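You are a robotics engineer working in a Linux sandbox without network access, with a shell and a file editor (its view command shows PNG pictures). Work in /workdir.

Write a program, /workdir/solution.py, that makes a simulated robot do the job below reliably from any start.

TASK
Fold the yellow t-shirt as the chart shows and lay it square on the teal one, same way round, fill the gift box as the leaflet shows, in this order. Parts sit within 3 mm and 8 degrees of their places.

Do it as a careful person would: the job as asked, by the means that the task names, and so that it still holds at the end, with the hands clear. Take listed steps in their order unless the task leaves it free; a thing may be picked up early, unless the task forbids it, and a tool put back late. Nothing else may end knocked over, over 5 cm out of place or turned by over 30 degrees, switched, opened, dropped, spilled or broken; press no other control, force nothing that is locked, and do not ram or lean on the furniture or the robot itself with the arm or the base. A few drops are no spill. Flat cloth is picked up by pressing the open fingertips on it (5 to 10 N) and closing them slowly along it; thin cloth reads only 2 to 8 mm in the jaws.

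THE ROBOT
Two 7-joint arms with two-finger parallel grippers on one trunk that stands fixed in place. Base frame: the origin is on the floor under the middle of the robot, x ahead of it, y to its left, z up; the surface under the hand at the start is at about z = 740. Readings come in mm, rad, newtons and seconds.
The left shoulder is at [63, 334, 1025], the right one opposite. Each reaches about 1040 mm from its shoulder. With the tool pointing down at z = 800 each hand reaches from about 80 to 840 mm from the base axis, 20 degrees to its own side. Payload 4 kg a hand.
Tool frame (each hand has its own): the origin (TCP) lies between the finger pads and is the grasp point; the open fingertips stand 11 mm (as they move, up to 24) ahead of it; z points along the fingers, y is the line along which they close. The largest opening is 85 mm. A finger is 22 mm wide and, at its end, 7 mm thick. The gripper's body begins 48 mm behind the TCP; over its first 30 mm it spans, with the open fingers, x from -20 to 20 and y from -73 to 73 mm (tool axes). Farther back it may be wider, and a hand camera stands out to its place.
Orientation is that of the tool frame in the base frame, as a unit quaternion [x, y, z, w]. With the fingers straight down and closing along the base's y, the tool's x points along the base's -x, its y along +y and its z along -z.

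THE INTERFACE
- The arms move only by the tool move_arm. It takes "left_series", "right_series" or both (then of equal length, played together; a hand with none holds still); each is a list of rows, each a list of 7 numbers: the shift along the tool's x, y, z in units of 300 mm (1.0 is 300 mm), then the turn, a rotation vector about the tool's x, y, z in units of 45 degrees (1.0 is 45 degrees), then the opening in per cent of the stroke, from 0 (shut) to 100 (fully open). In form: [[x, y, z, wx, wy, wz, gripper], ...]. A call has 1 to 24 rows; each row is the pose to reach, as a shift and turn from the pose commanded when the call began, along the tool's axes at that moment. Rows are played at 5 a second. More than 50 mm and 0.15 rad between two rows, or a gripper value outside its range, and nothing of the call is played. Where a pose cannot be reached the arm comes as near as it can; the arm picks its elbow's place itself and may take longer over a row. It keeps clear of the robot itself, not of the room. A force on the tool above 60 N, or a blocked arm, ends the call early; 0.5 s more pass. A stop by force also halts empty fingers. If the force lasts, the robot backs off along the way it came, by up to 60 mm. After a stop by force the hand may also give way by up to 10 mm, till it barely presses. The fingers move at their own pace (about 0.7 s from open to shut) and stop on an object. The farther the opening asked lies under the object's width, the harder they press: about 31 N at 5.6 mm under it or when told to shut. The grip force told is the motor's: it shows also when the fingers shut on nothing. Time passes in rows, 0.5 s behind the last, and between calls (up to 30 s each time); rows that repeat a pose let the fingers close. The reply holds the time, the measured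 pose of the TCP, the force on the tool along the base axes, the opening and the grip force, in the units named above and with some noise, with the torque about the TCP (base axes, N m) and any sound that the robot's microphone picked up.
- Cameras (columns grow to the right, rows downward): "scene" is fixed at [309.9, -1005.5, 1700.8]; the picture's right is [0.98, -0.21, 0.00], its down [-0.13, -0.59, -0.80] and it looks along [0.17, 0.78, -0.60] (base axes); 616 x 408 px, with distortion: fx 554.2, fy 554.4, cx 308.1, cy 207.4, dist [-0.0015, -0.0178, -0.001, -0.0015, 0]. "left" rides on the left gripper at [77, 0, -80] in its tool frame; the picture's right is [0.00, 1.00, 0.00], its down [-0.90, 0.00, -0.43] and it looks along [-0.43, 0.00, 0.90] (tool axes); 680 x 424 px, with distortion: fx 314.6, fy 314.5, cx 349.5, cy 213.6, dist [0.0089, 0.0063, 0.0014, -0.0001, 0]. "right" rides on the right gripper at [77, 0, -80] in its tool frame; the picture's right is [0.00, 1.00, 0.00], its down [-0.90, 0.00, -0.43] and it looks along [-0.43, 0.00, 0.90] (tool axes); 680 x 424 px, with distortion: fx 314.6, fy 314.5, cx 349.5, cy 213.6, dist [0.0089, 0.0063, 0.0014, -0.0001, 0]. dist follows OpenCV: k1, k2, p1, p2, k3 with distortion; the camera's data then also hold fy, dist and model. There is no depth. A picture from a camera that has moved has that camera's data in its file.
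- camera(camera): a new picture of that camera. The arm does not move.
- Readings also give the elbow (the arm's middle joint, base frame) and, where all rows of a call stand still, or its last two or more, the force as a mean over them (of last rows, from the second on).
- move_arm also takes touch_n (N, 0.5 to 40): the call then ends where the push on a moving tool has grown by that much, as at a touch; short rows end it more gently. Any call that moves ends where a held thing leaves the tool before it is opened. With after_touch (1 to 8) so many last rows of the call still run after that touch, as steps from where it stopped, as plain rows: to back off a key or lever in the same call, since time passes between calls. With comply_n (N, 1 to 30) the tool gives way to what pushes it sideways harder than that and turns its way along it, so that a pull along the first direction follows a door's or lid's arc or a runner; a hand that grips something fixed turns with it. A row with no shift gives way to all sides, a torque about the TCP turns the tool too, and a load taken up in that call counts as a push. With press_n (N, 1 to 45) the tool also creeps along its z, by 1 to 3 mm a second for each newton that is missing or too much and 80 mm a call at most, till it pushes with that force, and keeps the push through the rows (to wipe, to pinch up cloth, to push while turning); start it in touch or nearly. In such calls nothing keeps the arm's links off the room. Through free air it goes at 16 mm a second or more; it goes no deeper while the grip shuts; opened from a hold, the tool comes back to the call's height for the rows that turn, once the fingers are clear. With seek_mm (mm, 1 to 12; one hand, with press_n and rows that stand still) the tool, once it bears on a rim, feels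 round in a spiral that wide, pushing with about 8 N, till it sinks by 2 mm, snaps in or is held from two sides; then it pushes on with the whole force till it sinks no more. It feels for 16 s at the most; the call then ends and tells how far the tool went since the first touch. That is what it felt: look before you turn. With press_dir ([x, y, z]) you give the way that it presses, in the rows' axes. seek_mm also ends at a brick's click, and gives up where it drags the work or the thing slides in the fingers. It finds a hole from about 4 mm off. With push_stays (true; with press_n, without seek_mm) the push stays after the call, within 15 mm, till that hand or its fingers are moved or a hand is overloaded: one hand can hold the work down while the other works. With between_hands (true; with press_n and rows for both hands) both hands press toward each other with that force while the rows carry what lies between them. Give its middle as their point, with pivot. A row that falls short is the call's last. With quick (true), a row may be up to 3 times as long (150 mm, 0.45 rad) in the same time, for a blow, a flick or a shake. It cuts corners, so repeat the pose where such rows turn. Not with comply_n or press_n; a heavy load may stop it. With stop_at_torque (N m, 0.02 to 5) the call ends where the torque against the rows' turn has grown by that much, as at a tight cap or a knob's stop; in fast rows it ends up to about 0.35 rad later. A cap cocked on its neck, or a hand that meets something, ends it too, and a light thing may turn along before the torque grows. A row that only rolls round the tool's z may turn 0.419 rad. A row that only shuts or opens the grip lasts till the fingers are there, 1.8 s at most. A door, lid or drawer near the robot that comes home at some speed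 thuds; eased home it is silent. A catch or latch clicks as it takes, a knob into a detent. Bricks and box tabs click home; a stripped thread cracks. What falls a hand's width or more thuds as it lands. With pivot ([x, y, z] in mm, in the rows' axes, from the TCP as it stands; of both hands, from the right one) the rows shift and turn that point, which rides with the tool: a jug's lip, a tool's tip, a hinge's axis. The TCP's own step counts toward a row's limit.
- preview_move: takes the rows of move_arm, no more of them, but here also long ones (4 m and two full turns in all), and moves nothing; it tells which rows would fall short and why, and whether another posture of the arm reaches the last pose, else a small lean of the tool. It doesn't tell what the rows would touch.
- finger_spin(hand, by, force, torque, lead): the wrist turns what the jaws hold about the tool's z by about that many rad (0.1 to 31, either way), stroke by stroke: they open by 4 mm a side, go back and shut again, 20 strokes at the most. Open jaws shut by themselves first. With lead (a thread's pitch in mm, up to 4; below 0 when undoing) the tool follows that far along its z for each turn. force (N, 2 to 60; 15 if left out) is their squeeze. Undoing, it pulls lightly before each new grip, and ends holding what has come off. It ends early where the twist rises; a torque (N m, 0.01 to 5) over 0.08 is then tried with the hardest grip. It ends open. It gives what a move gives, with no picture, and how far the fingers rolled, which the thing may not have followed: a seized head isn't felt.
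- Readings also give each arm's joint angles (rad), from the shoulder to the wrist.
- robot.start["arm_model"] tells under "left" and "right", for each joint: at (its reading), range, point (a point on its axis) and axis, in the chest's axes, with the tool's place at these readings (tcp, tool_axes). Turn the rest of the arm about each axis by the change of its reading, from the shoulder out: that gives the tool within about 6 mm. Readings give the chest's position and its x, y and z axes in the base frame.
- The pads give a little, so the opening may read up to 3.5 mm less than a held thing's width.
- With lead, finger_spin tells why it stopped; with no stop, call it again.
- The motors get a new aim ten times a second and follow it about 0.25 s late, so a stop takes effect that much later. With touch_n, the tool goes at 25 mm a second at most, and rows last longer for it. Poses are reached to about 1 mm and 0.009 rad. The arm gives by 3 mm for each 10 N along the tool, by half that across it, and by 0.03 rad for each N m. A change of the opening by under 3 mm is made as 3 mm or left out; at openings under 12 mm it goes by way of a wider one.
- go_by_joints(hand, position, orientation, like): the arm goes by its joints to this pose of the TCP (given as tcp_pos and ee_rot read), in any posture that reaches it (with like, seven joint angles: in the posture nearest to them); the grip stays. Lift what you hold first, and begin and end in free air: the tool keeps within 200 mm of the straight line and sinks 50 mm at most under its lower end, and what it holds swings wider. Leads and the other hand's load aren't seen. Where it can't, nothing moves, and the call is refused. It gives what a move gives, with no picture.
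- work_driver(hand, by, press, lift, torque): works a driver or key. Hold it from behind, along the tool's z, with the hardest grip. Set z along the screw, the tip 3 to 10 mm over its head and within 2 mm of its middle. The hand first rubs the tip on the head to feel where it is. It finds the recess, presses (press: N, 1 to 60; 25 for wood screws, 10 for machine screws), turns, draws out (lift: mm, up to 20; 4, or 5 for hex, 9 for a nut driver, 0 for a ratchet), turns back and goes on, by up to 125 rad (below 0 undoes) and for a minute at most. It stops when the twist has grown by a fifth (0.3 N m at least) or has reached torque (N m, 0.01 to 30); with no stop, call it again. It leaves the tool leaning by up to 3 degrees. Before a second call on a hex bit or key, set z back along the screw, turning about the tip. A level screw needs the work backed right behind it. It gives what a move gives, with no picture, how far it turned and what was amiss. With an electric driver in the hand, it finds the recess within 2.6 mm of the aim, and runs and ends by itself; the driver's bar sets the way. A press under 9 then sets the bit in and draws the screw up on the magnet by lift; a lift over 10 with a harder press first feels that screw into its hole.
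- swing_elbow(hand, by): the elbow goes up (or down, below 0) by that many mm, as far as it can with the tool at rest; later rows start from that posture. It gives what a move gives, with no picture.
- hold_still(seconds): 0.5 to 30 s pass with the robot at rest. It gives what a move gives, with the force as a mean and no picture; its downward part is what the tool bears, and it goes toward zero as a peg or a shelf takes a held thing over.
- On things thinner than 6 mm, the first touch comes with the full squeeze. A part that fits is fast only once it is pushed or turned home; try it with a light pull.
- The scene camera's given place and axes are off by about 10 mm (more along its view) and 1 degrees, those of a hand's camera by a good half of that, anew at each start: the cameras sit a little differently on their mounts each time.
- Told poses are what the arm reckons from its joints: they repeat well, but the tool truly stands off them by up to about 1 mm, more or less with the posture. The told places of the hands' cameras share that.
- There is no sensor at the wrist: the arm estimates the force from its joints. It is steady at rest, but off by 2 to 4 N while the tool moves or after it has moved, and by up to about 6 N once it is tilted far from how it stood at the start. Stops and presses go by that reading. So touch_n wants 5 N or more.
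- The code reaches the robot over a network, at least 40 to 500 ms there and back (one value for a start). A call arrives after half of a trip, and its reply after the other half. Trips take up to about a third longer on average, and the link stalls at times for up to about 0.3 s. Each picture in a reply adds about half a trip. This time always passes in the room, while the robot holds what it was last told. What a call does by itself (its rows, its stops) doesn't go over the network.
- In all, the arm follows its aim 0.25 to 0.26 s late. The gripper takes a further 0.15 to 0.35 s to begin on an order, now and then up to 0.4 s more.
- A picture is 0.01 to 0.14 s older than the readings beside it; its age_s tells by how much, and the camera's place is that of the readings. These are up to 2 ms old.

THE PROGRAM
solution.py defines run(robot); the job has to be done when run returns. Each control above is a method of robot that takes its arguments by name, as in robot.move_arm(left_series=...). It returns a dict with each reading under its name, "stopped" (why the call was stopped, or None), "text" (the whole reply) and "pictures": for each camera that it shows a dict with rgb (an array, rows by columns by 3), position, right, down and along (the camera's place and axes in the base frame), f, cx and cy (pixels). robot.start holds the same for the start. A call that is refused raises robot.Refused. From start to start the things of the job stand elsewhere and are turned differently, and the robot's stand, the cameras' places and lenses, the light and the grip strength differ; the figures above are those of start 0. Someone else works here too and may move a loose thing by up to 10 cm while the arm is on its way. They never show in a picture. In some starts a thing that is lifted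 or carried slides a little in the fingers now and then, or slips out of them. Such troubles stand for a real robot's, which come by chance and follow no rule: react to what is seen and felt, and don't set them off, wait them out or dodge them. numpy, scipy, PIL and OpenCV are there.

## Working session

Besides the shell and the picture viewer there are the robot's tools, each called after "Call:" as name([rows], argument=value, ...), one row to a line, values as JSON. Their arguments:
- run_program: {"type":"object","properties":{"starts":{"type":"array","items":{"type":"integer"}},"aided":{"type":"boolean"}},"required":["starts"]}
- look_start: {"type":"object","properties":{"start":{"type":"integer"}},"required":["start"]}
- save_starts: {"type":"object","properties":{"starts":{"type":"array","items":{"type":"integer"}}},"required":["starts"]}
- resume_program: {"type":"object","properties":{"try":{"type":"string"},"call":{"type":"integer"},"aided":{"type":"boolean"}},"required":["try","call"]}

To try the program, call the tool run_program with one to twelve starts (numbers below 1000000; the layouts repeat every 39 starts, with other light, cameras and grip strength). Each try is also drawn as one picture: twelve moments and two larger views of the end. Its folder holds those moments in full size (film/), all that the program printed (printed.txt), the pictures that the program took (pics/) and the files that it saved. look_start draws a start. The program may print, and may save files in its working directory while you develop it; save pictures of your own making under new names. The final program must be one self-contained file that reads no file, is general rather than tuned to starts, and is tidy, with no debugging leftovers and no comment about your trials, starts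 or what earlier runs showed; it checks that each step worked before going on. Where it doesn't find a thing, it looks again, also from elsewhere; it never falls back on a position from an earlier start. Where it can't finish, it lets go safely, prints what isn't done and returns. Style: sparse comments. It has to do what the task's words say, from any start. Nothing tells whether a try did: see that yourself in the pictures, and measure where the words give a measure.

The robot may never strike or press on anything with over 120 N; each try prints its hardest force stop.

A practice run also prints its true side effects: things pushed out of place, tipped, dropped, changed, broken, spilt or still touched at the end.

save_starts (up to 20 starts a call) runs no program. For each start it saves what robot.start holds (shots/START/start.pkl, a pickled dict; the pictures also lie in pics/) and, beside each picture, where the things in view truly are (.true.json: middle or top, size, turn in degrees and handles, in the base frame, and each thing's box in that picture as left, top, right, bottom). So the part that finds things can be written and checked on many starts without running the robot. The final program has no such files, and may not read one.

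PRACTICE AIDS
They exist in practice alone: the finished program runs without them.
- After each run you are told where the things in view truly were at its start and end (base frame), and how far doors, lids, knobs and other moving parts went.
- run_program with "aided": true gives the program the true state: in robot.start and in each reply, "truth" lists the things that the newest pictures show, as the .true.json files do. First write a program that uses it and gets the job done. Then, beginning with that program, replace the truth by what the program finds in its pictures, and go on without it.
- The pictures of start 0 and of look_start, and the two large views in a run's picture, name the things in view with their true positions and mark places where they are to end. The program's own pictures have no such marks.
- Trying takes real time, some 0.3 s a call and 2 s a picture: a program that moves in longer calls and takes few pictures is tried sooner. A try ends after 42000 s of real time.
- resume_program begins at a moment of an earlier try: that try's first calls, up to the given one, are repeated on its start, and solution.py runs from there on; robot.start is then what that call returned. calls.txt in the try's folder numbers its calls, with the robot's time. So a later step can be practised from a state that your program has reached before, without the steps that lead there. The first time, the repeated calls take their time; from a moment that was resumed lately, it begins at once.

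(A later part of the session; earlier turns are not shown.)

View /workdir/view/a.png

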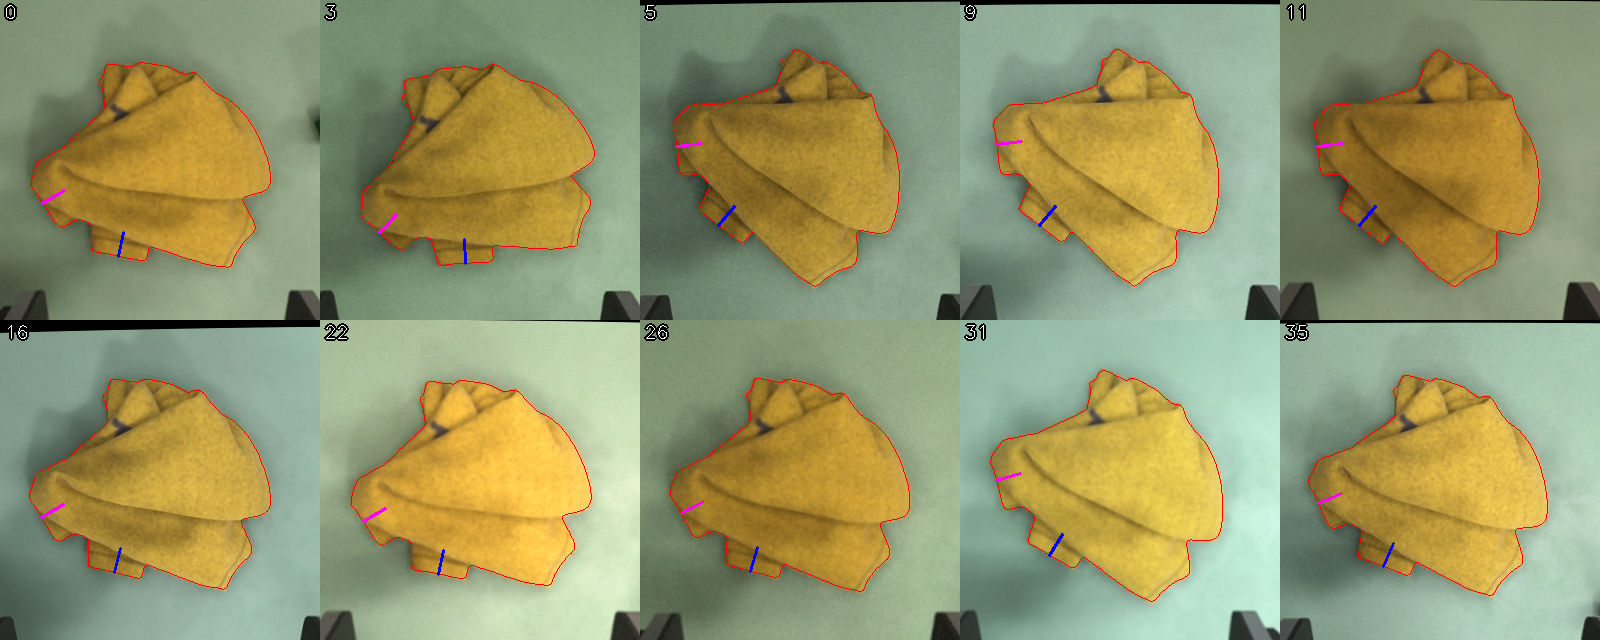

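```bash
cd /workdir; ls; ls fin src tools data; cat mk.sh; cat fin/1_geometry.py fin/2_vision.py
```

```text
build.sh
data
fin
mk.sh
pics
runs
shots
solution.py
src
start0
tools
view
data:
017
fix0.pkl
fix11.pkl
fix16.pkl
fix22.pkl
fix26.pkl
fix3.pkl
fix31.pkl
fix35.pkl
fix5.pkl
fix9.pkl

fin:
1_geometry.py
2_vision.py
3_things.py
4_arms.py
5_bench.py
6_shirt.py

src:
base.py
calib.py
cloth.py
dev.py
devlog.py
exp1.py
exp10.py
exp11.py
exp12.py
exp13.py
exp2.py
exp3.py
exp4.py
exp5.py
exp6.py
exp7.py
exp8.py
exp9.py
keys.py
kin.py
partsonly.py
vision0.py

tools:
cap.py
d14.py
d18.py
f18.py
fing.py
fing2.py
lib.py
mont.py
plan.py
starts.json
t1.py
t2.py
t3.py
t4.py
t5.py
t6.py
t7.py
t8.py
t9.py
#!/bin/bash
cd /workdir; cat $(ls fin/[0-8]*.py) src/devlog.py "$@" > solution.py; python3 -c "import solution"; python3 -m pyflakes solution.py 2>/dev/null
"""Folds the yellow t-shirt onto the teal one, then fills the gift box. Lengths are in mm, angles in degrees."""
import itertools
import math
from collections import namedtuple

import cv2
import numpy as np
from scipy.ndimage import map_coordinates
from scipy.optimize import least_squares, minimize
from scipy.spatial import cKDTree
from scipy.spatial.transform import Rotation as Rot

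HANDS = ("left", "right")
SIDE = {"left": 1, "right": -1}
TABLE = 740.0
UPPER_ARM, FOREARM, WRIST = 421.0, 314.0, 310.0
CAMERA_AT = np.array([76.5, 0, -80.6])
CAMERA_AXES = np.array([[0, 1, 0], [-0.9026, 0, -0.4305], [-0.4305, 0, 0.9026]])
UP = np.array([0, 0, 1.0])
Pose = namedtuple("Pose", "p rot")


class Fault(Exception):
    """A step did not go as planned."""


# Geometry

def vec(*values):
    return np.array(values, float)


def at(xy, z):
    return vec(xy[0], xy[1], z)


def unit(v):
    return np.asarray(v, float) / np.linalg.norm(v)


def bearing(v):
    return math.degrees(math.atan2(v[1], v[0]))


def heading(angle):
    return vec(math.cos(math.radians(angle)), math.sin(math.radians(angle)), 0)


def wrap(angle, period=360):
    return (angle + period / 2) % period - period / 2


def turned(angle):
    return Rot.from_euler("z", angle, degrees=True)


class Frame:
    """A frame on the table: s runs along the bearing yaw, t to its left."""

    def __init__(self, origin, yaw):
        self.origin, self.yaw = at(origin, 0), yaw
        self.along, self.left = heading(yaw), heading(yaw + 90)

    def point(self, s, t, z):
        return self.origin + np.multiply.outer(s, self.along) + np.multiply.outer(t, self.left) + np.multiply.outer(z, UP)

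    def local(self, points):
        return (points - self.origin) @ np.array([self.along, self.left]).T


def shoulder(hand):
    return vec(60, 330 * SIDE[hand], 1025)


def outward(hand, p):
    return bearing(p - shoulder(hand))


def down(yaw, lean=0.0, toward=None):
    """Fingers down with the camera on the side yaw, leant so that the tips swing toward a bearing (yaw if none)."""
    axis = heading((yaw if toward is None else toward) - 90)
    return Rot.from_rotvec(math.radians(lean) * axis) * Rot.from_euler("zx", [-yaw, 180], degrees=True)


def posture(hand, p, rot):
    """Yaw, counted without passing the end of the wrist's travel, and the rotation vector of the lean."""
    z = rot.apply(UP)
    swing = vec(z[1], -z[0], 0) * math.acos(np.clip(-z[2], -1, 1)) / max(math.hypot(z[0], z[1]), 1e-9)
    out = outward(hand, p)
    return out + wrap(bearing((Rot.from_rotvec(-swing) * rot).apply([1, 0, 0])) - out), swing


def between(hand, start, end, n):
    """n poses on the straight way from one pose to another."""
    (yaw0, swing0), (yaw1, swing1) = posture(hand, *start[:2]), posture(hand, *end[:2])
    return [(start[0] + (end[0] - start[0]) * f, Rot.from_rotvec(swing0 + (swing1 - swing0) * f) * down(yaw0 + (yaw1 - yaw0) * f))
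            for f in np.arange(1, n + 1) / n]


def gaze(eye, target, yaw=0.0):
    """Pose that puts the hand's camera at eye and the target in the part of its picture that the fingers leave free."""
    along = unit(target - eye)
    right = unit(np.cross(along, heading(yaw) + 0.3 * UP))
    rot = Rot.from_matrix(np.array([right, np.cross(along, right), along]).T @ CAMERA_AXES) * Rot.from_euler("y", -10, degrees=True)
    return eye - rot.apply(CAMERA_AT), rot


def tips(p, rot):
    """Pose that brings the lowest edge of the shut fingertips to p."""
    x, y = np.clip(rot.as_matrix()[2, :2] / 0.15, -1, 1)
    return p - rot.apply([-11 * x, -7 * y, 24]), rot


def reaches(hand, p, rot):
    return 255 < np.linalg.norm(p - rot.apply(WRIST * UP) - shoulder(hand)) < 712


def planar_joints(hand, p, lean):
    """Shoulder, elbow and wrist angles (rad) with the elbow up and the tool leant away from the shoulder."""
    d, lean = p - shoulder(hand), math.radians(lean)
    u, v = math.hypot(d[0], d[1]) - WRIST * math.sin(lean), d[2] + WRIST * math.cos(lean)
    elbow = math.acos(np.clip((u * u + v * v - UPPER_ARM ** 2 - FOREARM ** 2) / (2 * UPPER_ARM * FOREARM), -1, 1))
    upper = math.atan2(u, v) - math.atan2(FOREARM * math.sin(elbow), UPPER_ARM + FOREARM * math.cos(elbow))
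    return upper, elbow, math.pi - lean - upper - elbow


def easy(hand, p, yaw):
    """The most upright orientation in which the hand reaches p with ease."""
    for lean in sorted(range(-40, 110, 2), key=abs):
        _, elbow, wrist = planar_joints(hand, p, lean)
        if 0.5 < elbow < 2.35 and abs(wrist) < 1.85:
            return down(yaw, lean, outward(hand, p))
    raise Fault("a place is out of reach")


def links(hand, p, rot):
    """Points along the arm with its elbow up, and the arm's radius at each."""
    top, wrist = shoulder(hand), p - rot.apply(WRIST * UP)
    d, u = min(np.linalg.norm(wrist - top), UPPER_ARM + FOREARM), unit(wrist - top)
    ahead = (d * d + UPPER_ARM ** 2 - FOREARM ** 2) / (2 * d)
    elbow = top + u * ahead + unit(UP - u * u[2]) * math.sqrt(max(UPPER_ARM ** 2 - ahead ** 2, 0))
    arm = [np.linspace(top, elbow, 9), np.linspace(elbow, wrist, 7), np.linspace(wrist, p - rot.apply(110 * UP), 5)]
    gripper = p + rot.apply([(0, 40, -60), (0, -40, -60), (75, 25, -85), (75, -25, -85), (0, 0, 0)])
    return np.vstack(arm + [gripper]), np.repeat([55, 45, 25], [16, 5, 5])


def gap(left, right):
    """Clearance between the arms in these two poses."""
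    (a, radius_a), (b, radius_b) = links("left", *left[:2]), links("right", *right[:2])
    return (np.linalg.norm(a[:, None] - b, axis=2) - radius_a[:, None] - radius_b).min()


# Pictures

YELLOW, TEAL, RED = (-76, 13), (183, 15), (-12, 16)  # hue and its tolerance
TABLE_TINT = vec(-0.13, -0.13)


def ramp(x, zero, one):
    return np.clip((x - zero) / (one - zero), 0, 1).astype(np.float32)


def blobs(mask, least):
    """Masks of the connected patches of at least this many pixels, the largest first."""
    _, labels, stats, _ = cv2.connectedComponentsWithStats(mask.astype(np.uint8))
    areas = stats[1:, cv2.CC_STAT_AREA]
    return [labels == k + 1 for k in np.argsort(-areas) if areas[k] >= least]


def morph(mask, operation, size):
    return cv2.morphologyEx(mask.astype(np.uint8), operation, cv2.getStructuringElement(cv2.MORPH_ELLIPSE, (size, size)))


class View:
    """A picture with its camera. mount corrects the camera's told place, cast its colours."""

    def __init__(self, picture, mount=np.zeros(6), cast=np.zeros(2)):
        self.rgb = np.ascontiguousarray(picture["rgb"])
        self.told_eye = np.array(picture["position"], float)
        self.told_axes = np.array([picture["right"], picture["down"], picture["along"]], float)
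        self.correct(mount)
        self.K = np.array([[picture["f"], 0, picture["cx"]], [0, picture.get("fy", picture["f"]), picture["cy"]], [0, 0, 1.0]])
        self.dist = np.array(picture.get("dist", np.zeros(5)), float)
        self.grey = cv2.cvtColor(self.rgb, cv2.COLOR_RGB2GRAY).astype(np.float32)
        light = np.log(cv2.GaussianBlur(self.rgb.astype(np.float32), (0, 0), 0.8) + 4)
        self.tint = (light[..., ::2] - light[..., 1:2] - cast).astype(np.float32)

    def correct(self, mount):
        self.eye = self.told_eye + mount[3:] @ self.told_axes
        self.axes = Rot.from_rotvec(mount[:3]).as_matrix().T @ self.told_axes
        return self

    def project(self, points):
        c = (np.asarray(points, float) - self.eye) @ self.axes.T
        z = np.where(c[..., 2] > 1, c[..., 2], np.nan)
        x, y = c[..., 0] / z, c[..., 1] / z
        r2 = np.where(x * x + y * y < 3.5, x * x + y * y, np.nan)
        k1, k2, p1, p2, k3 = self.dist
        gain = 1 + r2 * (k1 + r2 * (k2 + r2 * k3))
        u = x * gain + 2 * p1 * x * y + p2 * (r2 + 2 * x * x)
        v = y * gain + p1 * (r2 + 2 * y * y) + 2 * p2 * x * y
        return np.nan_to_num(np.stack([u, v], -1) * self.K.diagonal()[:2] + self.K[:2, 2], nan=-1e4)

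    def rays(self, pixels):
        flat = cv2.undistortPoints(np.asarray(pixels, float).reshape(-1, 1, 2), self.K, self.dist).reshape(-1, 2)
        return np.c_[flat, np.ones(len(flat))] @ self.axes

    def on_plane(self, pixels, z):
        d = self.rays(pixels)
        return self.eye + d * ((z - self.eye[2]) / d[:, 2])[:, None]

    def sample(self, image, points):
        """The image's values at a grid of points in space; 0 outside the picture."""
        uv = self.project(points).astype(np.float32)
        return cv2.remap(image, uv[..., 0], uv[..., 1], cv2.INTER_LINEAR)

    def colour(self, hue, tolerance):
        """How well each pixel matches a strong colour, from 0 to 1."""
        strength, angle = cv2.cartToPolar(self.tint[..., 0].copy(), self.tint[..., 1].copy(), angleInDegrees=True)
        return ramp(strength, 0.3, 0.5) * ramp(np.abs(wrap(angle - hue)), tolerance + 3, tolerance - 3)

    def neutral(self):
        tint = cv2.GaussianBlur(self.tint, (0, 0), 0.8)
        return ramp(tint.sum(2), -0.19, -0.09) * ramp(np.linalg.norm(tint, axis=2), 0.26, 0.18)

    def table(self):
        return ramp(np.linalg.norm(cv2.GaussianBlur(self.tint, (0, 0), 1.2) - TABLE_TINT, axis=2), 0.14, 0.08)

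    def clear(self):
        """1 where the open fingers leave the view free."""
        mask = np.ones(self.grey.shape, np.float32)
        for k in (1, -1):
            shape = vec((100, 35), (175, 35), (360, 190), (360, 230), (125, 230), (100, 100)) * (k, 1) + self.K[:2, 2]
            cv2.fillPoly(mask, [shape.astype(np.int32)], 0)
        return mask


def colour_cast(view):
    """The camera's colour cast, from a picture that mostly shows the table."""
    tints = view.tint[20:280:2, 120:560:2].reshape(-1, 2)
    middle = vec(-0.15, -0.16)
    for reach in (0.15, 0.08, 0.05):
        middle = np.median(tints[np.argsort(np.linalg.norm(tints - middle, axis=1))[:int(reach * 4 * len(tints))]], 0)
    return middle - TABLE_TINT


def edge_near(image, spots, across, reach):
    """Where the image rises most steeply along each direction within reach of its spot, and by how much a pixel."""
    steps = np.arange(-reach - 0.5, reach + 0.51, 0.1)
    where = spots[:, None] + across[:, None] * steps[:, None]
    profile = map_coordinates(image, [where[..., 1], where[..., 0]], order=3, mode="nearest")
    rise = profile[:, 10:] - profile[:, :-10]
    return spots + across * steps[5:-5][rise.argmax(1)][:, None], rise.max(1)


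def edge_normals(spots, along, bright):
    across = (along - spots)[:, ::-1] * (1, -1)
    return across * (np.sign(np.sum(across * (bright - spots), 1)) / (np.linalg.norm(across, axis=1) + 1e-9))[:, None]


def mount_error(pictures):
    """How a hand's camera sits off its told mount, from the edges of the open finger pads in its pictures."""
    view, grey = View(pictures[0]), np.mean([View(picture).grey for picture in pictures], 0)
    view.told_eye, view.told_axes = CAMERA_AT, CAMERA_AXES
    edges = (((6, 42.5, 11), (-5, 42.5, 11), (0, 0, 1), 10), ((-11.1, 42.5, 4), (-11.1, 42.5, -20), (-1, 0, 0), 14),
             ((11, 48.9, -4), (11, 48.9, -24), (0, -1, 0), 12), ((11, 44.8, -26.5), (11, 48, -26.5), (0, 0, 1), 6))
    spots, along, bright = np.array([np.array([p, p + unit(np.subtract(b, a)), p + n]) * (1, k, 1) for k in (1, -1)
                                     for a, b, n, count in edges for p in np.linspace(a, b, count)]).transpose(1, 0, 2)

    def seen(mount, points=spots):
        return view.correct(mount).project(points)

    mount = np.zeros(6)
    across = edge_normals(seen(mount), seen(mount, along), seen(mount, bright))
    gy, gx = np.gradient(cv2.GaussianBlur(np.log(grey + 20), (0, 0), 2))
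    steps = np.arange(-12, 12.1, 0.75)
    shifts = np.array(list(itertools.product(steps, steps, 2 * steps)))
    c = (spots - CAMERA_AT) @ CAMERA_AXES.T - shifts[:, None]
    u, v = (np.rint(c[..., i] / c[..., 2] * view.K[i, i] + view.K[i, 2]).astype(int).clip(0, grey.shape[1 - i] - 1) for i in (0, 1))
    mount[3:] = shifts[np.minimum(gx[v, u] * across[:, 0] + gy[v, u] * across[:, 1], 0.1).sum(1).argmax()]
    sharp, spread = cv2.GaussianBlur(grey, (0, 0), 0.8), vec(0.007, 0.007, 0.007, 4, 4, 8)
    for reach in (4, 2.5, 2):
        hits, rise = edge_near(sharp, seen(mount), across, reach)
        mount = least_squares(lambda m: np.r_[np.sum((seen(m) - hits) * across, 1) * (rise > 2), 0.15 * m / spread],
                              mount, loss="cauchy", f_scale=0.3, x_scale=spread).x
    return mount
```

```bash
cd /workdir; cat fin/4_arms.py fin/6_shirt.py src/devlog.py
```

```text
# The arms

class Arms:
    """Moves the hands in the base frame. A goal is a position, an orientation and an opening; None keeps each."""

    def __init__(self, robot):
        self.robot, self.state = robot, robot.start
        self.pose = {hand: self.measured(hand) for hand in HANDS}
        self.opening = dict.fromkeys(HANDS, 100)
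        self.optics = dict.fromkeys(HANDS, ())

    def measured(self, hand):
        return Pose(np.array(self.state[hand + "_tcp_pos"], float), Rot.from_quat(self.state[hand + "_ee_rot"]))

    def width(self, hand):
        return float(self.state[hand + "_gripper_width"])

    def picture(self, hand):
        return self.robot.camera(camera=hand)["pictures"][hand]

    def look(self, hand):
        return View(self.picture(hand), *self.optics[hand])

    def series(self, paths):
        def row(start, p, rot, opening):
            back = start.rot.inv()
            return np.r_[back.apply(p - start.p) / 300, (back * rot).as_rotvec() / (math.pi / 4), opening].tolist()

        return {hand + "_series": [row(self.pose[hand], *goal) for goal in path] for hand, path in paths.items()}

    def possible(self, paths):
        return "every row is in reach" in self.robot.preview_move(**self.series(paths))["text"]

    def play(self, paths, **options):
        """Plays a list of goals for each hand. True if a touch that was asked for ended them."""
        for first in range(0, len(next(iter(paths.values()))), 24):
            piece = {hand: path[first:first + 24] for hand, path in paths.items()}
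            self.state = self.robot.move_arm(**self.series(piece), **options)
            trouble = self.state["stopped"] or ("out of reach" in self.state["text"] and "a pose was out of reach")
            for hand, path in piece.items():
                self.pose[hand] = self.measured(hand) if trouble or "press_n" in options else Pose(*path[-1][:2])
                self.opening[hand] = path[-1][2]
            if trouble and not options:
                raise Fault(trouble)
            if trouble:
                return True
        return False

    def go(self, goals, step=45, wait=0, **options):
        ends, n = {}, 1
        for hand, goal in goals.items():
            now = (*self.pose[hand], self.opening[hand])
            ends[hand] = [old if new is None else new for old, new in itertools.zip_longest(now, goal)]
            way = Rot.concatenate([now[1]] + [rot for _, rot in between(hand, now, ends[hand], 8)])
            turn = 8 * (way[:-1].inv() * way[1:]).magnitude().max()
            n = max(n, math.ceil(np.linalg.norm(ends[hand][0] - now[0]) / step), math.ceil(turn / 0.14))
        return self.play({hand: [(*pose, end[2]) for pose in between(hand, self.pose[hand], end, n)] + [end] * wait
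                          for hand, end in ends.items()}, **options)

    def move(self, hand, p=None, rot=None, opening=None, **options):
        return self.go({hand: (p, rot, opening)}, **options)

    def shift(self, hands, by, opening=None, **options):
        return self.go({hand: (self.pose[hand].p + by, None, opening) for hand in hands}, **options)

    def grip(self, hands, opening):
        self.play({hand: [(*self.pose[hand], opening)] for hand in hands})

    def rise(self, z):
        """Brings the hands that are lower straight up to z."""
        goals = {hand: (at(p, z), rot if reaches(hand, at(p, z), rot) else easy(hand, at(p, z), posture(hand, p, rot)[0]))
                 for hand, (p, rot) in self.pose.items() if p[2] < z - 1}
        if goals:
            self.go(goals)

    def home(self, hand, p, rot):
        """Goes to the pose by the joints, into the posture with the elbow up."""
        upper, elbow, wrist = planar_joints(hand, p, math.degrees(np.linalg.norm(posture(hand, p, rot)[1])))
        like = [-SIDE[hand] * math.radians(outward(hand, p)), upper, 0, elbow, 0, wrist, 0]
        try:
            self.state = self.robot.go_by_joints(hand=hand, position=p.tolist(), orientation=rot.as_quat().tolist(), like=like)
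        except self.robot.Refused:
            self.move(hand, p, rot)
        self.pose[hand] = self.measured(hand) if self.state["stopped"] else Pose(p, rot)

    def travel(self, goals):
        """Goes through free air, and sets right an arm whose elbow has wandered."""
        try:
            self.go(goals, wait=1)
            astray = [hand for hand in goals if abs(self.state[hand + "_joint angles"][2]) > 0.55]
        except Fault:
            astray = goals
        for hand in astray:
            self.home(hand, *goals[hand][:2])

    def unload(self):
        """Sets down whatever the hands still hold, right under them, and brings them up."""
        for hand in HANDS:
            if self.width(hand) > 0.3 and self.state[hand + "_grasp_force"] > 3:
                p, rot = self.pose[hand]
                self.move(hand, at(p, TABLE + 45), easy(hand, at(p, TABLE + 45), posture(hand, p, rot)[0]), step=5, touch_n=7)
                self.grip([hand], min(self.width(hand) / 0.85 + 25, 100))
        self.rise(TABLE + 175)


# Seeing the shirt. In its own frame s runs from the collar to the hem, with the origin half way.

HALF_LENGTH, HALF_WIDTH, CUFF = 220, 155, 56


class Outline(Frame):
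    """The yellow shirt's silhouette in a frame on the table."""
    SPAN = 400

    def __init__(self, view, origin, yaw, z=TABLE + 4):
        super().__init__(origin, yaw)
        self.view = view
        self.grid = self.point(*np.mgrid[-self.SPAN:self.SPAN, -self.SPAN:self.SPAN], z)
        self.yellow = view.sample(view.colour(*YELLOW), self.grid) > 0.7
        contours = cv2.findContours(morph(self.yellow, cv2.MORPH_OPEN, 5), cv2.RETR_EXTERNAL, cv2.CHAIN_APPROX_NONE)[0]
        contour = max(contours, key=cv2.contourArea, default=None)
        if contour is None or cv2.contourArea(contour) < 12000:
            raise Fault("the yellow shirt was not found")
        self.mask = cv2.drawContours(np.zeros(self.yellow.shape, np.uint8), [contour], -1, 1, -1)
        self.edge = contour[:, 0, ::-1].astype(float) - self.SPAN
        self.middle = self.point(*(np.argwhere(self.mask).mean(0) - self.SPAN), TABLE)

    def covers(self, points):
        s, t = np.moveaxis(np.rint(points).astype(int).clip(-self.SPAN, self.SPAN - 1) + self.SPAN, -1, 0)
        return self.mask[s, t]

    def border(self, axis, sign, low, high):
        """The outermost points along one axis, for each millimetre of the other one from low to high."""
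        edge = self.edge[(self.edge[:, 1 - axis] >= low) & (self.edge[:, 1 - axis] <= high)]
        if not len(edge):
            raise Fault("the shirt does not lie as expected")
        places = np.unique(edge[:, 1 - axis])
        return places, np.array([sign * (sign * edge[edge[:, 1 - axis] == place, axis]).max() for place in places])

    def side(self, sign, s, half=12):
        return float(np.median(self.border(1, sign, s - half, s + half)[1]))

    def end(self, sign, t=0, half=50):
        return float(np.median(self.border(0, sign, t - half, t + half)[1]))

    def print_area(self):
        """How much of the dark print shows, in square millimetres."""
        return int(morph(morph(self.mask, cv2.MORPH_ERODE, 9) & ~self.yellow, cv2.MORPH_OPEN, 5).sum())

    def cuffs(self):
        """Places on the outline, their inward bearings and how unlike the square end of a sleeve each is."""
        a, d = np.mgrid[-38:39:2, -10:15:2]
        inside, outside = (np.abs(a) < CUFF / 2 - 3) & (d > 1), (np.abs(a) > CUFF / 2 + 3) | (d < -1)
        found = []
        for p, chord in list(zip(self.edge, np.roll(self.edge, -18, 0) - np.roll(self.edge, 18, 0)))[::2]:
            inward = bearing(chord) + 90
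            cloth = self.covers(p + a[..., None] * heading(inward - 90)[:2] + d[..., None] * heading(inward)[:2])
            found.append((1 - cloth[inside].mean() + cloth[outside].mean(), self.point(*p, TABLE), self.yaw + inward))
        return sorted(found, key=lambda cuff: cuff[0])

    def body(self):
        """The outline in the shirt's own frame if its hem lies spread out, else None."""
        corners = cv2.approxPolyDP(cv2.convexHull(self.edge.astype(np.float32)), 9, True)[:, 0]
        a, d = np.mgrid[-200:201:5, 15:130:5]
        for p, q in zip(corners, np.roll(corners, -1, 0)):
            inward = bearing(q - p) + 90
            cloth = self.covers((p + q) / 2 + a[..., None] * heading(inward - 90)[:2] + d[..., None] * heading(inward)[:2])
            if (230 < np.linalg.norm(q - p) < 2 * HALF_WIDTH + 30 and cloth[np.abs(a) < 105].mean() > 0.95
                    and cloth[np.abs(a) > HALF_WIDTH + 20].mean() < 0.1):
                origin = self.point(*((p + q) / 2 + HALF_LENGTH * heading(inward)[:2]), 0)
                return Outline(self.view, origin, self.yaw + inward + 180).squared().squared()
        return None

    def squared(self):
        hem = self.end(1, half=80)
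        axis = np.mean([np.polyfit(*self.border(1, k, hem - 220, hem - 40), 1) for k in (1, -1)], 0)
        origin = self.point(hem - HALF_LENGTH, np.polyval(axis, hem - HALF_LENGTH), 0)
        return Outline(self.view, origin, wrap(self.yaw + math.degrees(math.atan(axis[0]))))


# ---- development logging ----
import time, pickle, os
T0 = time.time()
SAVED = []
def log(*a):
    with open('log.txt', 'a') as f:
        print(*[np.round(x, 1).tolist() if isinstance(x, np.ndarray) else round(float(x), 2) if isinstance(x, (float, np.floating)) else x for x in a], file=f)
_print = print
def print(*a, **k):
    if 'file' not in k: log('PRINT', *a)
    _print(*a, **k)
def caller():
    import sys
    f = sys._getframe(2); out = []
    while f and len(out) < 2:
        if f.f_code.co_name not in ('go', 'move', 'shift', 'grip', 'look', 'wrapped', '<listcomp>', '<dictcomp>', 'play', 'picture'): out.append('%s:%d' % (f.f_code.co_name, f.f_lineno))
        f = f.f_back
    return '<'.join(out)
LAST = {}; CALLS = [0]; TRUTH = {}
class Spy:
    def __init__(self, robot):
        self.robot, self.start, self.Refused = robot, robot.start, robot.Refused
        for t in robot.start.get('truth', []): TRUTH[t['name']] = t
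    def __getattr__(self, name):
        def wrapped(**k):
            try:
                r = getattr(self.robot, name)(**k)
            except self.Refused as e:
                log('REFUSED', name, caller(), str(e)[:200]); raise
            CALLS[0] += 1
            LAST.update({x: r[x] for x in r if x.startswith(('left_', 'right_', 'time_s'))})
            for t in r.get('truth', []): TRUTH[t['name']] = t
            if name == 'preview_move':
                log(CALLS[0], 'preview', r['text'][:160].replace('\n', ' ')); return r
            s = '%d t%.0f r%.0f %s %s' % (CALLS[0], LAST.get('time_s', 0), time.time() - T0, name[:4], caller())
            if name == 'camera':
                p = dict(r['pictures'][k['camera']]); p['rgb'] = cv2.imencode('.png', p['rgb'])[1]
                os.makedirs('cap', exist_ok=True)
                pickle.dump((k['camera'], caller(), p, r.get('truth'), dict(LAST)), open('cap/%03d.pkl' % CALLS[0], 'wb'))
                log(s, k['camera']); return r
            for h in HANDS:
                if h + '_series' in k or k.get('hand') == h:
                    s += ' | %s %s F%s w%.1f g%.0f' % (h[0], np.round(r[h + '_tcp_pos'], 1).tolist(), np.round(r[h + '_contact_force']).astype(int).tolist(), r[h + '_gripper_width'], r[h + '_grasp_force'])
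            extra = [l for l in r['text'].split('\n') if l and not l.startswith(('left_', 'right_', 'time_s', 'chest', 'left joints', 'right joints'))]
            if r['stopped'] or 'out of reach' in r['text'] or 'seek_mm' in k or 'sound' in r['text']: s += ' !! %s' % ' / '.join(extra)[:400]
            log(s)
            return r
        return wrapped
def traced(name, show):
    f = globals()[name]
    def wrapped(*a, **k):
        r = f(*a, **k); log('   ', name, *show(r, *a)); return r
    globals()[name] = wrapped
def _true(part):
    t = [t for n, t in TRUTH.items() if part.name in n]
    return np.array(t[0]['centre']) if t else np.zeros(3)
traced('find_part', lambda r, v, part, *a: (part.name, r[0] and r[0].p, 'err', r[0] and r[0].p - _true(part), r[0] and standing(r[0]), r[1]))
traced('fit_box', lambda r, *a: (r[0].origin, r[0].yaw, r[1]))
traced('find_box', lambda r, *a: (r.origin, r.yaw) if r else (None,))
traced('mount_error', lambda r, *a: (np.degrees(r[:3]), r[3:]))
```

```bash
cd /workdir; cat fin/5_bench.py; cat src/partsonly.py
```

```text
# The table

GRID = np.stack(np.meshgrid(np.arange(150, 950, 5.0), np.arange(-800, 850, 5.0), TABLE, indexing="ij"), -1)[:, :, 0]
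LOOKOUTS = ((560, 0), (520, -130), (560, 150), (460, 0))
NEAR, TRAVEL = TABLE + 140, TABLE + 175


def park(hand):
    return vec(380, 540 * SIDE[hand], 1040), down(20 * SIDE[hand])


def radius(hand, p):
    return np.linalg.norm((p - shoulder(hand))[..., :2], axis=-1)


class Bench:
    """What has been seen of the table: its edges, the box, the loose parts and the room between them."""

    def __init__(self, arms):
        self.arms, self.box, self.parts, self.middle = arms, None, {}, 0.0
        pictures = {hand: [arms.robot.start["pictures"][hand]] for hand in HANDS}
        for x, go in ((500, arms.home), (560, arms.move)):
            for hand, goal in self.lookouts(x, 0).items():
                go(hand, *goal[:2])
                pictures[hand].append(arms.picture(hand))
        for hand, taken in pictures.items():
            arms.optics[hand] = mount_error(taken), colour_cast(View(taken[-1]))
        self.survey([])

    def lookouts(self, x, aside):
        return {hand: (*gaze(vec(x, k * max(k * y, 70), 1380), vec(640, y, TABLE)), 100)
                for hand, k in SIDE.items() for y in [self.middle + aside + 165 * k]}

    def support(self, p):
        """The height on which a loose part would rest at p, or None where none can be."""
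        s, t = self.box.local(p)
        if abs(s) < BOX_SIZE[0] / 2 and abs(t) < BOX_SIZE[1] / 2:
            return FOAM if t < -50 else TEAL_TOP + 18
        return TABLE if p[0] > self.front and s < 200 and t > -520 and p[1] < self.end else None

    def survey(self, wanted, first=0):
        """Looks from above, and again from elsewhere till the box and the wanted parts are found."""
        self.arms.rise(TRAVEL)
        self.parts, box = {}, None
        for x, aside in np.roll(LOOKOUTS, -first, 0):
            self.arms.travel(self.lookouts(x, aside))
            views = [self.arms.look(hand) for hand in HANDS]
            if not box:
                box = next(filter(None, map(find_box, views[::-1])), None)
                if not box:
                    continue
                self.box = box
                self.map(views)
            for part in wanted:
                pose, quality = max((find_part(view, part, self.support) for view in views), key=lambda found: found[1])
                if quality > 0.42:
                    self.parts.setdefault(part.name, pose)
            if len(self.parts) == len(wanted):
                break
        if not box:
            raise Fault("the box was not found")
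        self.middle = box.origin[1] + 50

    def map(self, views):
        bare = np.max([view.sample(view.table() * view.clear(), GRID) for view in views], 0) > 0.5
        bare = blobs(morph(bare, cv2.MORPH_OPEN, 5), 0)[0]
        self.front = np.percentile(GRID[bare.argmax(0)[bare.any(0)], 0, 0], 15)
        self.end = np.percentile(GRID[0, -1 - bare[:, ::-1].argmax(1)[bare.any(1)], 1], 70)
        self.room = 5 * cv2.distanceTransform(np.pad(bare, 1).astype(np.uint8), cv2.DIST_L2, 5)[1:-1, 1:-1]
        self.line = float(np.clip(250, self.box.origin[1] + BOX_SIZE[1] / 2 + 205, self.end - 250))

    def clearance(self, points, part):
        """How far the points are from the box's front and from the parts other than this one."""
        things = [self.box.point(-BOX_SIZE[0] / 2, np.linspace(-0.5, 0.5, 35) * BOX_SIZE[1], 0)]
        things += [pose.p + pose.rot.apply(np.vstack(other.solids) * scale) for other in PARTS for scale in (1, 0.5)
                   for name, pose in self.parts.items() if name == other.name != part.name]
        return cKDTree(np.vstack(things)[:, :2]).query(points[..., :2])[0]

    def free_spot(self, hand, part, needed, limit=np.inf):
        """A place with this much room, right of the limit if may be, that this hand and the right one reach."""
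        room = np.minimum(self.room + max(needed - 110, 0), self.clearance(GRID, part))
        cost = 6 * np.maximum(needed - room, 0) + 2 * np.maximum(GRID[..., 1] - limit, 0) + 0.1 * np.abs(radius("right", GRID) - 450)
        cost += 1e4 * ((np.abs(radius(hand, GRID) - 480) > 200) | (np.abs(radius("right", GRID) - 480) > 200) | (np.minimum(room, self.room) < 40))
        if cost.min() >= 1e4:
            raise Fault("there is no free place for the " + part.name)
        return GRID.reshape(-1, 3)[cost.argmin()]


# Handling the parts

def grip_height(part, lean):
    """The TCP's height over the foot of a part that it holds. The fingertips come forward as the jaws close."""
    ahead = 24 - 13 * (part.size[1] / 85) ** 2.7
    return part.hold + ahead * math.cos(math.radians(lean)) + 11 * math.sin(math.radians(lean))


def least_lean(hand, p, yaw):
    return next((lean for lean in range(0, 40, 3) if all(reaches(hand, at(p, z), down(yaw, lean)) for z in (TABLE + 45, NEAR))), 0)


def grip_yaw(bench, hand, part, pose):
    out = outward(hand, pose.p)
    if not (standing(pose) and part.round):
        return out + wrap(bearing(pose.rot.apply(vec(1, 0, 0) if standing(pose) else UP)) - out, 180)

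    def freedom(yaw):
        fingers = pose.p + np.outer([-35, -15, 15, 35] + np.repeat([-0.5, 0.5], 2) * part.size[1], heading(yaw + 90))
        return min(bench.clearance(fingers, part).min(), 35) - 0.02 * abs(yaw - out)

    return max(out + np.arange(-90, 91, 15), key=freedom)


def hover(arms, hand, p, rot, z, opening=None):
    """Goes over p at the height z, or as high as the arm reaches there."""
    z = next((h for h in np.arange(z, TABLE + 105, -5) if reaches(hand, at(p, h), rot)), z)
    arms.move(hand, at(p, z), rot, opening, wait=1)


def lower(arms, hand, p, step, force=7):
    """True if the hand met something on its way to p."""
    return arms.move(hand, p, step=step, touch_n=force)


def inspect(bench, hand, part, lean=0):
    """Looks at the part from straight above. Returns its pose and the lean in which the hand reaches it."""
    arms, pose = bench.arms, bench.parts[part.name]
    for _ in range(4):
        yaw, expected = grip_yaw(bench, hand, part, pose), pose.p
        lean = max(lean, least_lean(hand, expected, yaw))
        hover(arms, hand, expected, down(yaw, lean), NEAR + (bench.support(expected) or TABLE) - TABLE, 100)
        pose, quality = find_part(arms.look(hand), part, lambda p: bench.support(p) if np.linalg.norm(p - expected) < 170 else None)
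        if quality < 0.5:
            break
        bench.parts[part.name] = pose
        if np.linalg.norm(pose.p - expected) < 12:
            return pose, lean
    raise Fault("the %s is not where it was seen" % part.name)


def holding(arms, hand, width):
    return -4 < arms.width(hand) - width < 3 and arms.state[hand + "_grasp_force"] > 3


def grasp(arms, hand, p, rot, part, width):
    """Comes down to p with the jaws round the part, shuts them and lifts. False if the part is not in them."""
    arms.move(hand, p + UP * (part.size[2] - part.hold + 22), rot, (width + 24) / 0.85)
    if not lower(arms, hand, p, 5):
        arms.grip([hand], (width - part.squeeze) / 0.85)
    held = holding(arms, hand, width)
    if not held:
        arms.grip([hand], (width + 24) / 0.85)
    hover(arms, hand, arms.pose[hand].p, rot, TRAVEL)
    return held


def let_go(arms, hand, part, by):
    arms.grip([hand], (arms.width(hand) + by) / 0.85)
    p, rot = arms.pose[hand]
    arms.move(hand, p - rot.apply(UP) * (part.size[2] - part.hold + 12), step=15)
    hover(arms, hand, arms.pose[hand].p, rot, NEAR)


def put(arms, hand, part, p, rot):
    """Carries the part over p, lowers the TCP to p and lets go."""
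    hover(arms, hand, p, rot, TRAVEL)
    arms.move(hand, p + 22 * UP, step=30)
    lower(arms, hand, p + 0.3 * UP, 3)
    let_go(arms, hand, part, 18)


def stand_up(bench, hand, part):
    """Lays a fallen part in a free place, crosswise to the arm, and tips it upright there."""
    arms, pose = bench.arms, bench.parts[part.name]
    foot = bearing(-pose.rot.apply(UP))
    width = part.size[0] if part.round else np.abs(pose.rot.inv().apply(heading(foot + 90))) @ part.size
    height = max(abs(pose.rot.apply(part.size)[2]) / 2 + 12, 27)
    yaw, spot = grip_yaw(bench, hand, part, pose), bench.free_spot(hand, part, 170)
    if not grasp(arms, hand, at(pose.p, bench.support(pose.p) + height), down(yaw), part, width):
        return
    across = outward(hand, spot) - 90 * SIDE[hand]
    put(arms, hand, part, at(spot, TABLE + height), down(outward(hand, spot) + wrap(across + yaw - foot - outward(hand, spot))))
    bench.parts[part.name] = Pose(at(spot, pose.p[2]), turned(across - foot) * pose.rot)
    pose = inspect(bench, hand, part)[0]
    if standing(pose):
        return
    foot = across + wrap(bearing(pose.rot.apply(UP)) - across, 180)
    above = min(part.hold + 20, part.size[2] + 2)
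    p = at(pose.p + heading(foot) * (part.size[2] / 2 - above), max(pose.p[2] + 10, TABLE + 25))
    hover(arms, hand, p, down(foot, 55), NEAR)
    if grasp(arms, hand, p, down(foot, 55), part, width):
        put(arms, hand, part, at(pose.p, TABLE + above), down(foot, -35))
        bench.parts[part.name] = Pose(at(pose.p, TABLE + part.size[2] / 2), turned(foot))


def take(bench, hand, part, lean=0):
    """Grips the part upright and lifts it. Returns the lean of the grip."""
    bench.arms.travel({other: park(other) for other in HANDS if other != hand})
    for _ in range(4):
        pose, lean = inspect(bench, hand, part, lean)
        if not standing(pose):
            stand_up(bench, hand, part)
            continue
        p = pose.p + UP * (grip_height(part, lean) - part.size[2] / 2)
        if grasp(bench.arms, hand, p, down(grip_yaw(bench, hand, part, pose), lean), part, part.size[1]):
            return lean
    raise Fault("the %s could not be gripped" % part.name)


def set_aside(bench, hand, part, lean):
    spot = bench.free_spot(hand, part, 55 + max(part.size[:2]) / 2, bench.line - 330)
    put(bench.arms, hand, part, spot + grip_height(part, lean) * UP, down((outward(hand, spot) + outward("right", spot)) / 2, lean))


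def clear_table(bench):
    """Moves the loose parts out of the room that the shirt needs."""
    faults = 0
    for _ in range(14):
        bench.survey(PARTS, faults)
        edges = {part.name: bench.parts[part.name].p[1] + max(part.size[:2]) / 2 for part in PARTS if part.name in bench.parts}
        part = max(PARTS, key=lambda part: edges.get(part.name, -np.inf))
        if edges.get(part.name, -np.inf) < bench.line - 285:
            return
        hand = "right" if radius("right", bench.parts[part.name].p) < 680 else "left"
        try:
            set_aside(bench, hand, part, take(bench, hand, part))
        except Fault as fault:
            faults += 1
            print("While clearing the table:", fault)
            bench.arms.unload()
    raise Fault("the table could not be cleared")


def sight_box(bench, part, empty, lean):
    """Measures the box from beside the pocket and from over it, with the part in the right hand."""
    arms, seen = bench.arms, False
    for aside, z in (((-50, -70), TRAVEL), ((0, 0), RIM + 40 + grip_height(part, lean))):
        p = bench.box.point(*np.add(part.pocket, aside), 0)
        hover(arms, "right", p, down(bench.box.yaw + part.yaw, lean), TRAVEL)
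        hover(arms, "right", p, down(bench.box.yaw + part.yaw, lean), z)
        box, agreeing = fit_box(arms.look("right"), bench.box, empty)
        if agreeing > 55:
            bench.box, seen = box, True
    return seen


def seat(bench, part, lean):
    """Lets the part down into its pocket, feeling for it if need be. True if it is in."""
    arms, hand = bench.arms, "right"
    home = bench.box.point(*part.pocket, FLOOR + 0.5 + grip_height(part, lean))
    arms.move(hand, home + 34 * UP, down(bench.box.yaw + part.yaw, lean), step=15, wait=1)
    for force in (7, 11, 11):
        if not lower(arms, hand, home, 2.5, force) or arms.pose[hand].p[2] < home[2] + 6:
            break
    if not holding(arms, hand, part.size[1]):
        arms.grip([hand], (part.size[1] + 8) / 0.85)
        lower(arms, hand, home, 2.5)
        arms.grip([hand], (part.size[1] - part.squeeze) / 0.85)
    elif arms.pose[hand].p[2] > home[2] + 10:
        p, rot = arms.pose[hand]
        arms.play({hand: [(p, rot, arms.opening[hand])] * 3}, press_n=8, seek_mm=6, press_dir=rot.inv().apply(-UP).tolist())
    return arms.pose[hand].p[2] < home[2] + 11 and holding(arms, hand, part.size[1])


def insert(bench, part, empty):
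    arms, hand = bench.arms, "right"
    if part.name not in bench.parts:
        raise Fault("the %s was not found" % part.name)
    if radius(hand, bench.parts[part.name].p) > 700:
        set_aside(bench, "left", part, take(bench, "left", part))
        return False
    lean = take(bench, hand, part, least_lean(hand, bench.box.point(*part.pocket, 0), bench.box.yaw + part.yaw))
    if not (sight_box(bench, part, empty, lean) and seat(bench, part, lean)):
        hover(arms, hand, *arms.pose[hand], TRAVEL)
        if holding(arms, hand, part.size[1]):
            set_aside(bench, hand, part, lean)
        raise Fault("the %s did not go into its pocket" % part.name)
    let_go(arms, hand, part, 8)
    return part.colour is None or seated(arms.look(hand), bench.box, part)


def fill_box(bench, remaining):
    """Puts the parts in their pockets in the leaflet's order, and takes them off the list as they go in."""
    for part in list(remaining):
        for attempt in range(6):
            try:
                bench.survey(remaining, attempt)
                if insert(bench, part, remaining):
                    remaining.remove(part)
                    break
            except Fault as fault:
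                print("While filling the box:", fault)
                bench.arms.unload()
        else:
            return


def run(robot):
    arms = Arms(Spy(robot))
    bench = Bench(arms)
    pickle.dump(arms.optics, open('optics.pkl', 'wb'))
    clear_table(bench)
    log('front', bench.front, 'end', bench.end, 'line', bench.line, 'box', bench.box.origin)
    rng = np.random.default_rng(int(robot.start['left_tcp_pos'][0] * 10))
    drops = {PARTS[k].name for k in rng.choice(5, 2, replace=False)}
    log('drops', drops)
    real = sight_box
    def dropping(bench, part, empty, lean):
        if part.name in drops:
            drops.remove(part.name)
            p, rot = arms.pose['right']
            q = bench.box.point(*part.pocket, p[2])
            d = unit(q - p) * 25
            arms.play({'right': [(p + d * k, rot, 100) for k in (0, 1, 2, 3)]})
            raise Fault('forced drop of the ' + part.name)
        return real(bench, part, empty, lean)
    globals()['sight_box'] = dropping
    remaining = list(PARTS)
    fill_box(bench, remaining)
    print('remaining', [p.name for p in remaining])
    bench.survey([])
    for n, t in TRUTH.items(): log('TRUE', n, t['centre'], t.get('yaw'), t.get('tilt'))
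```

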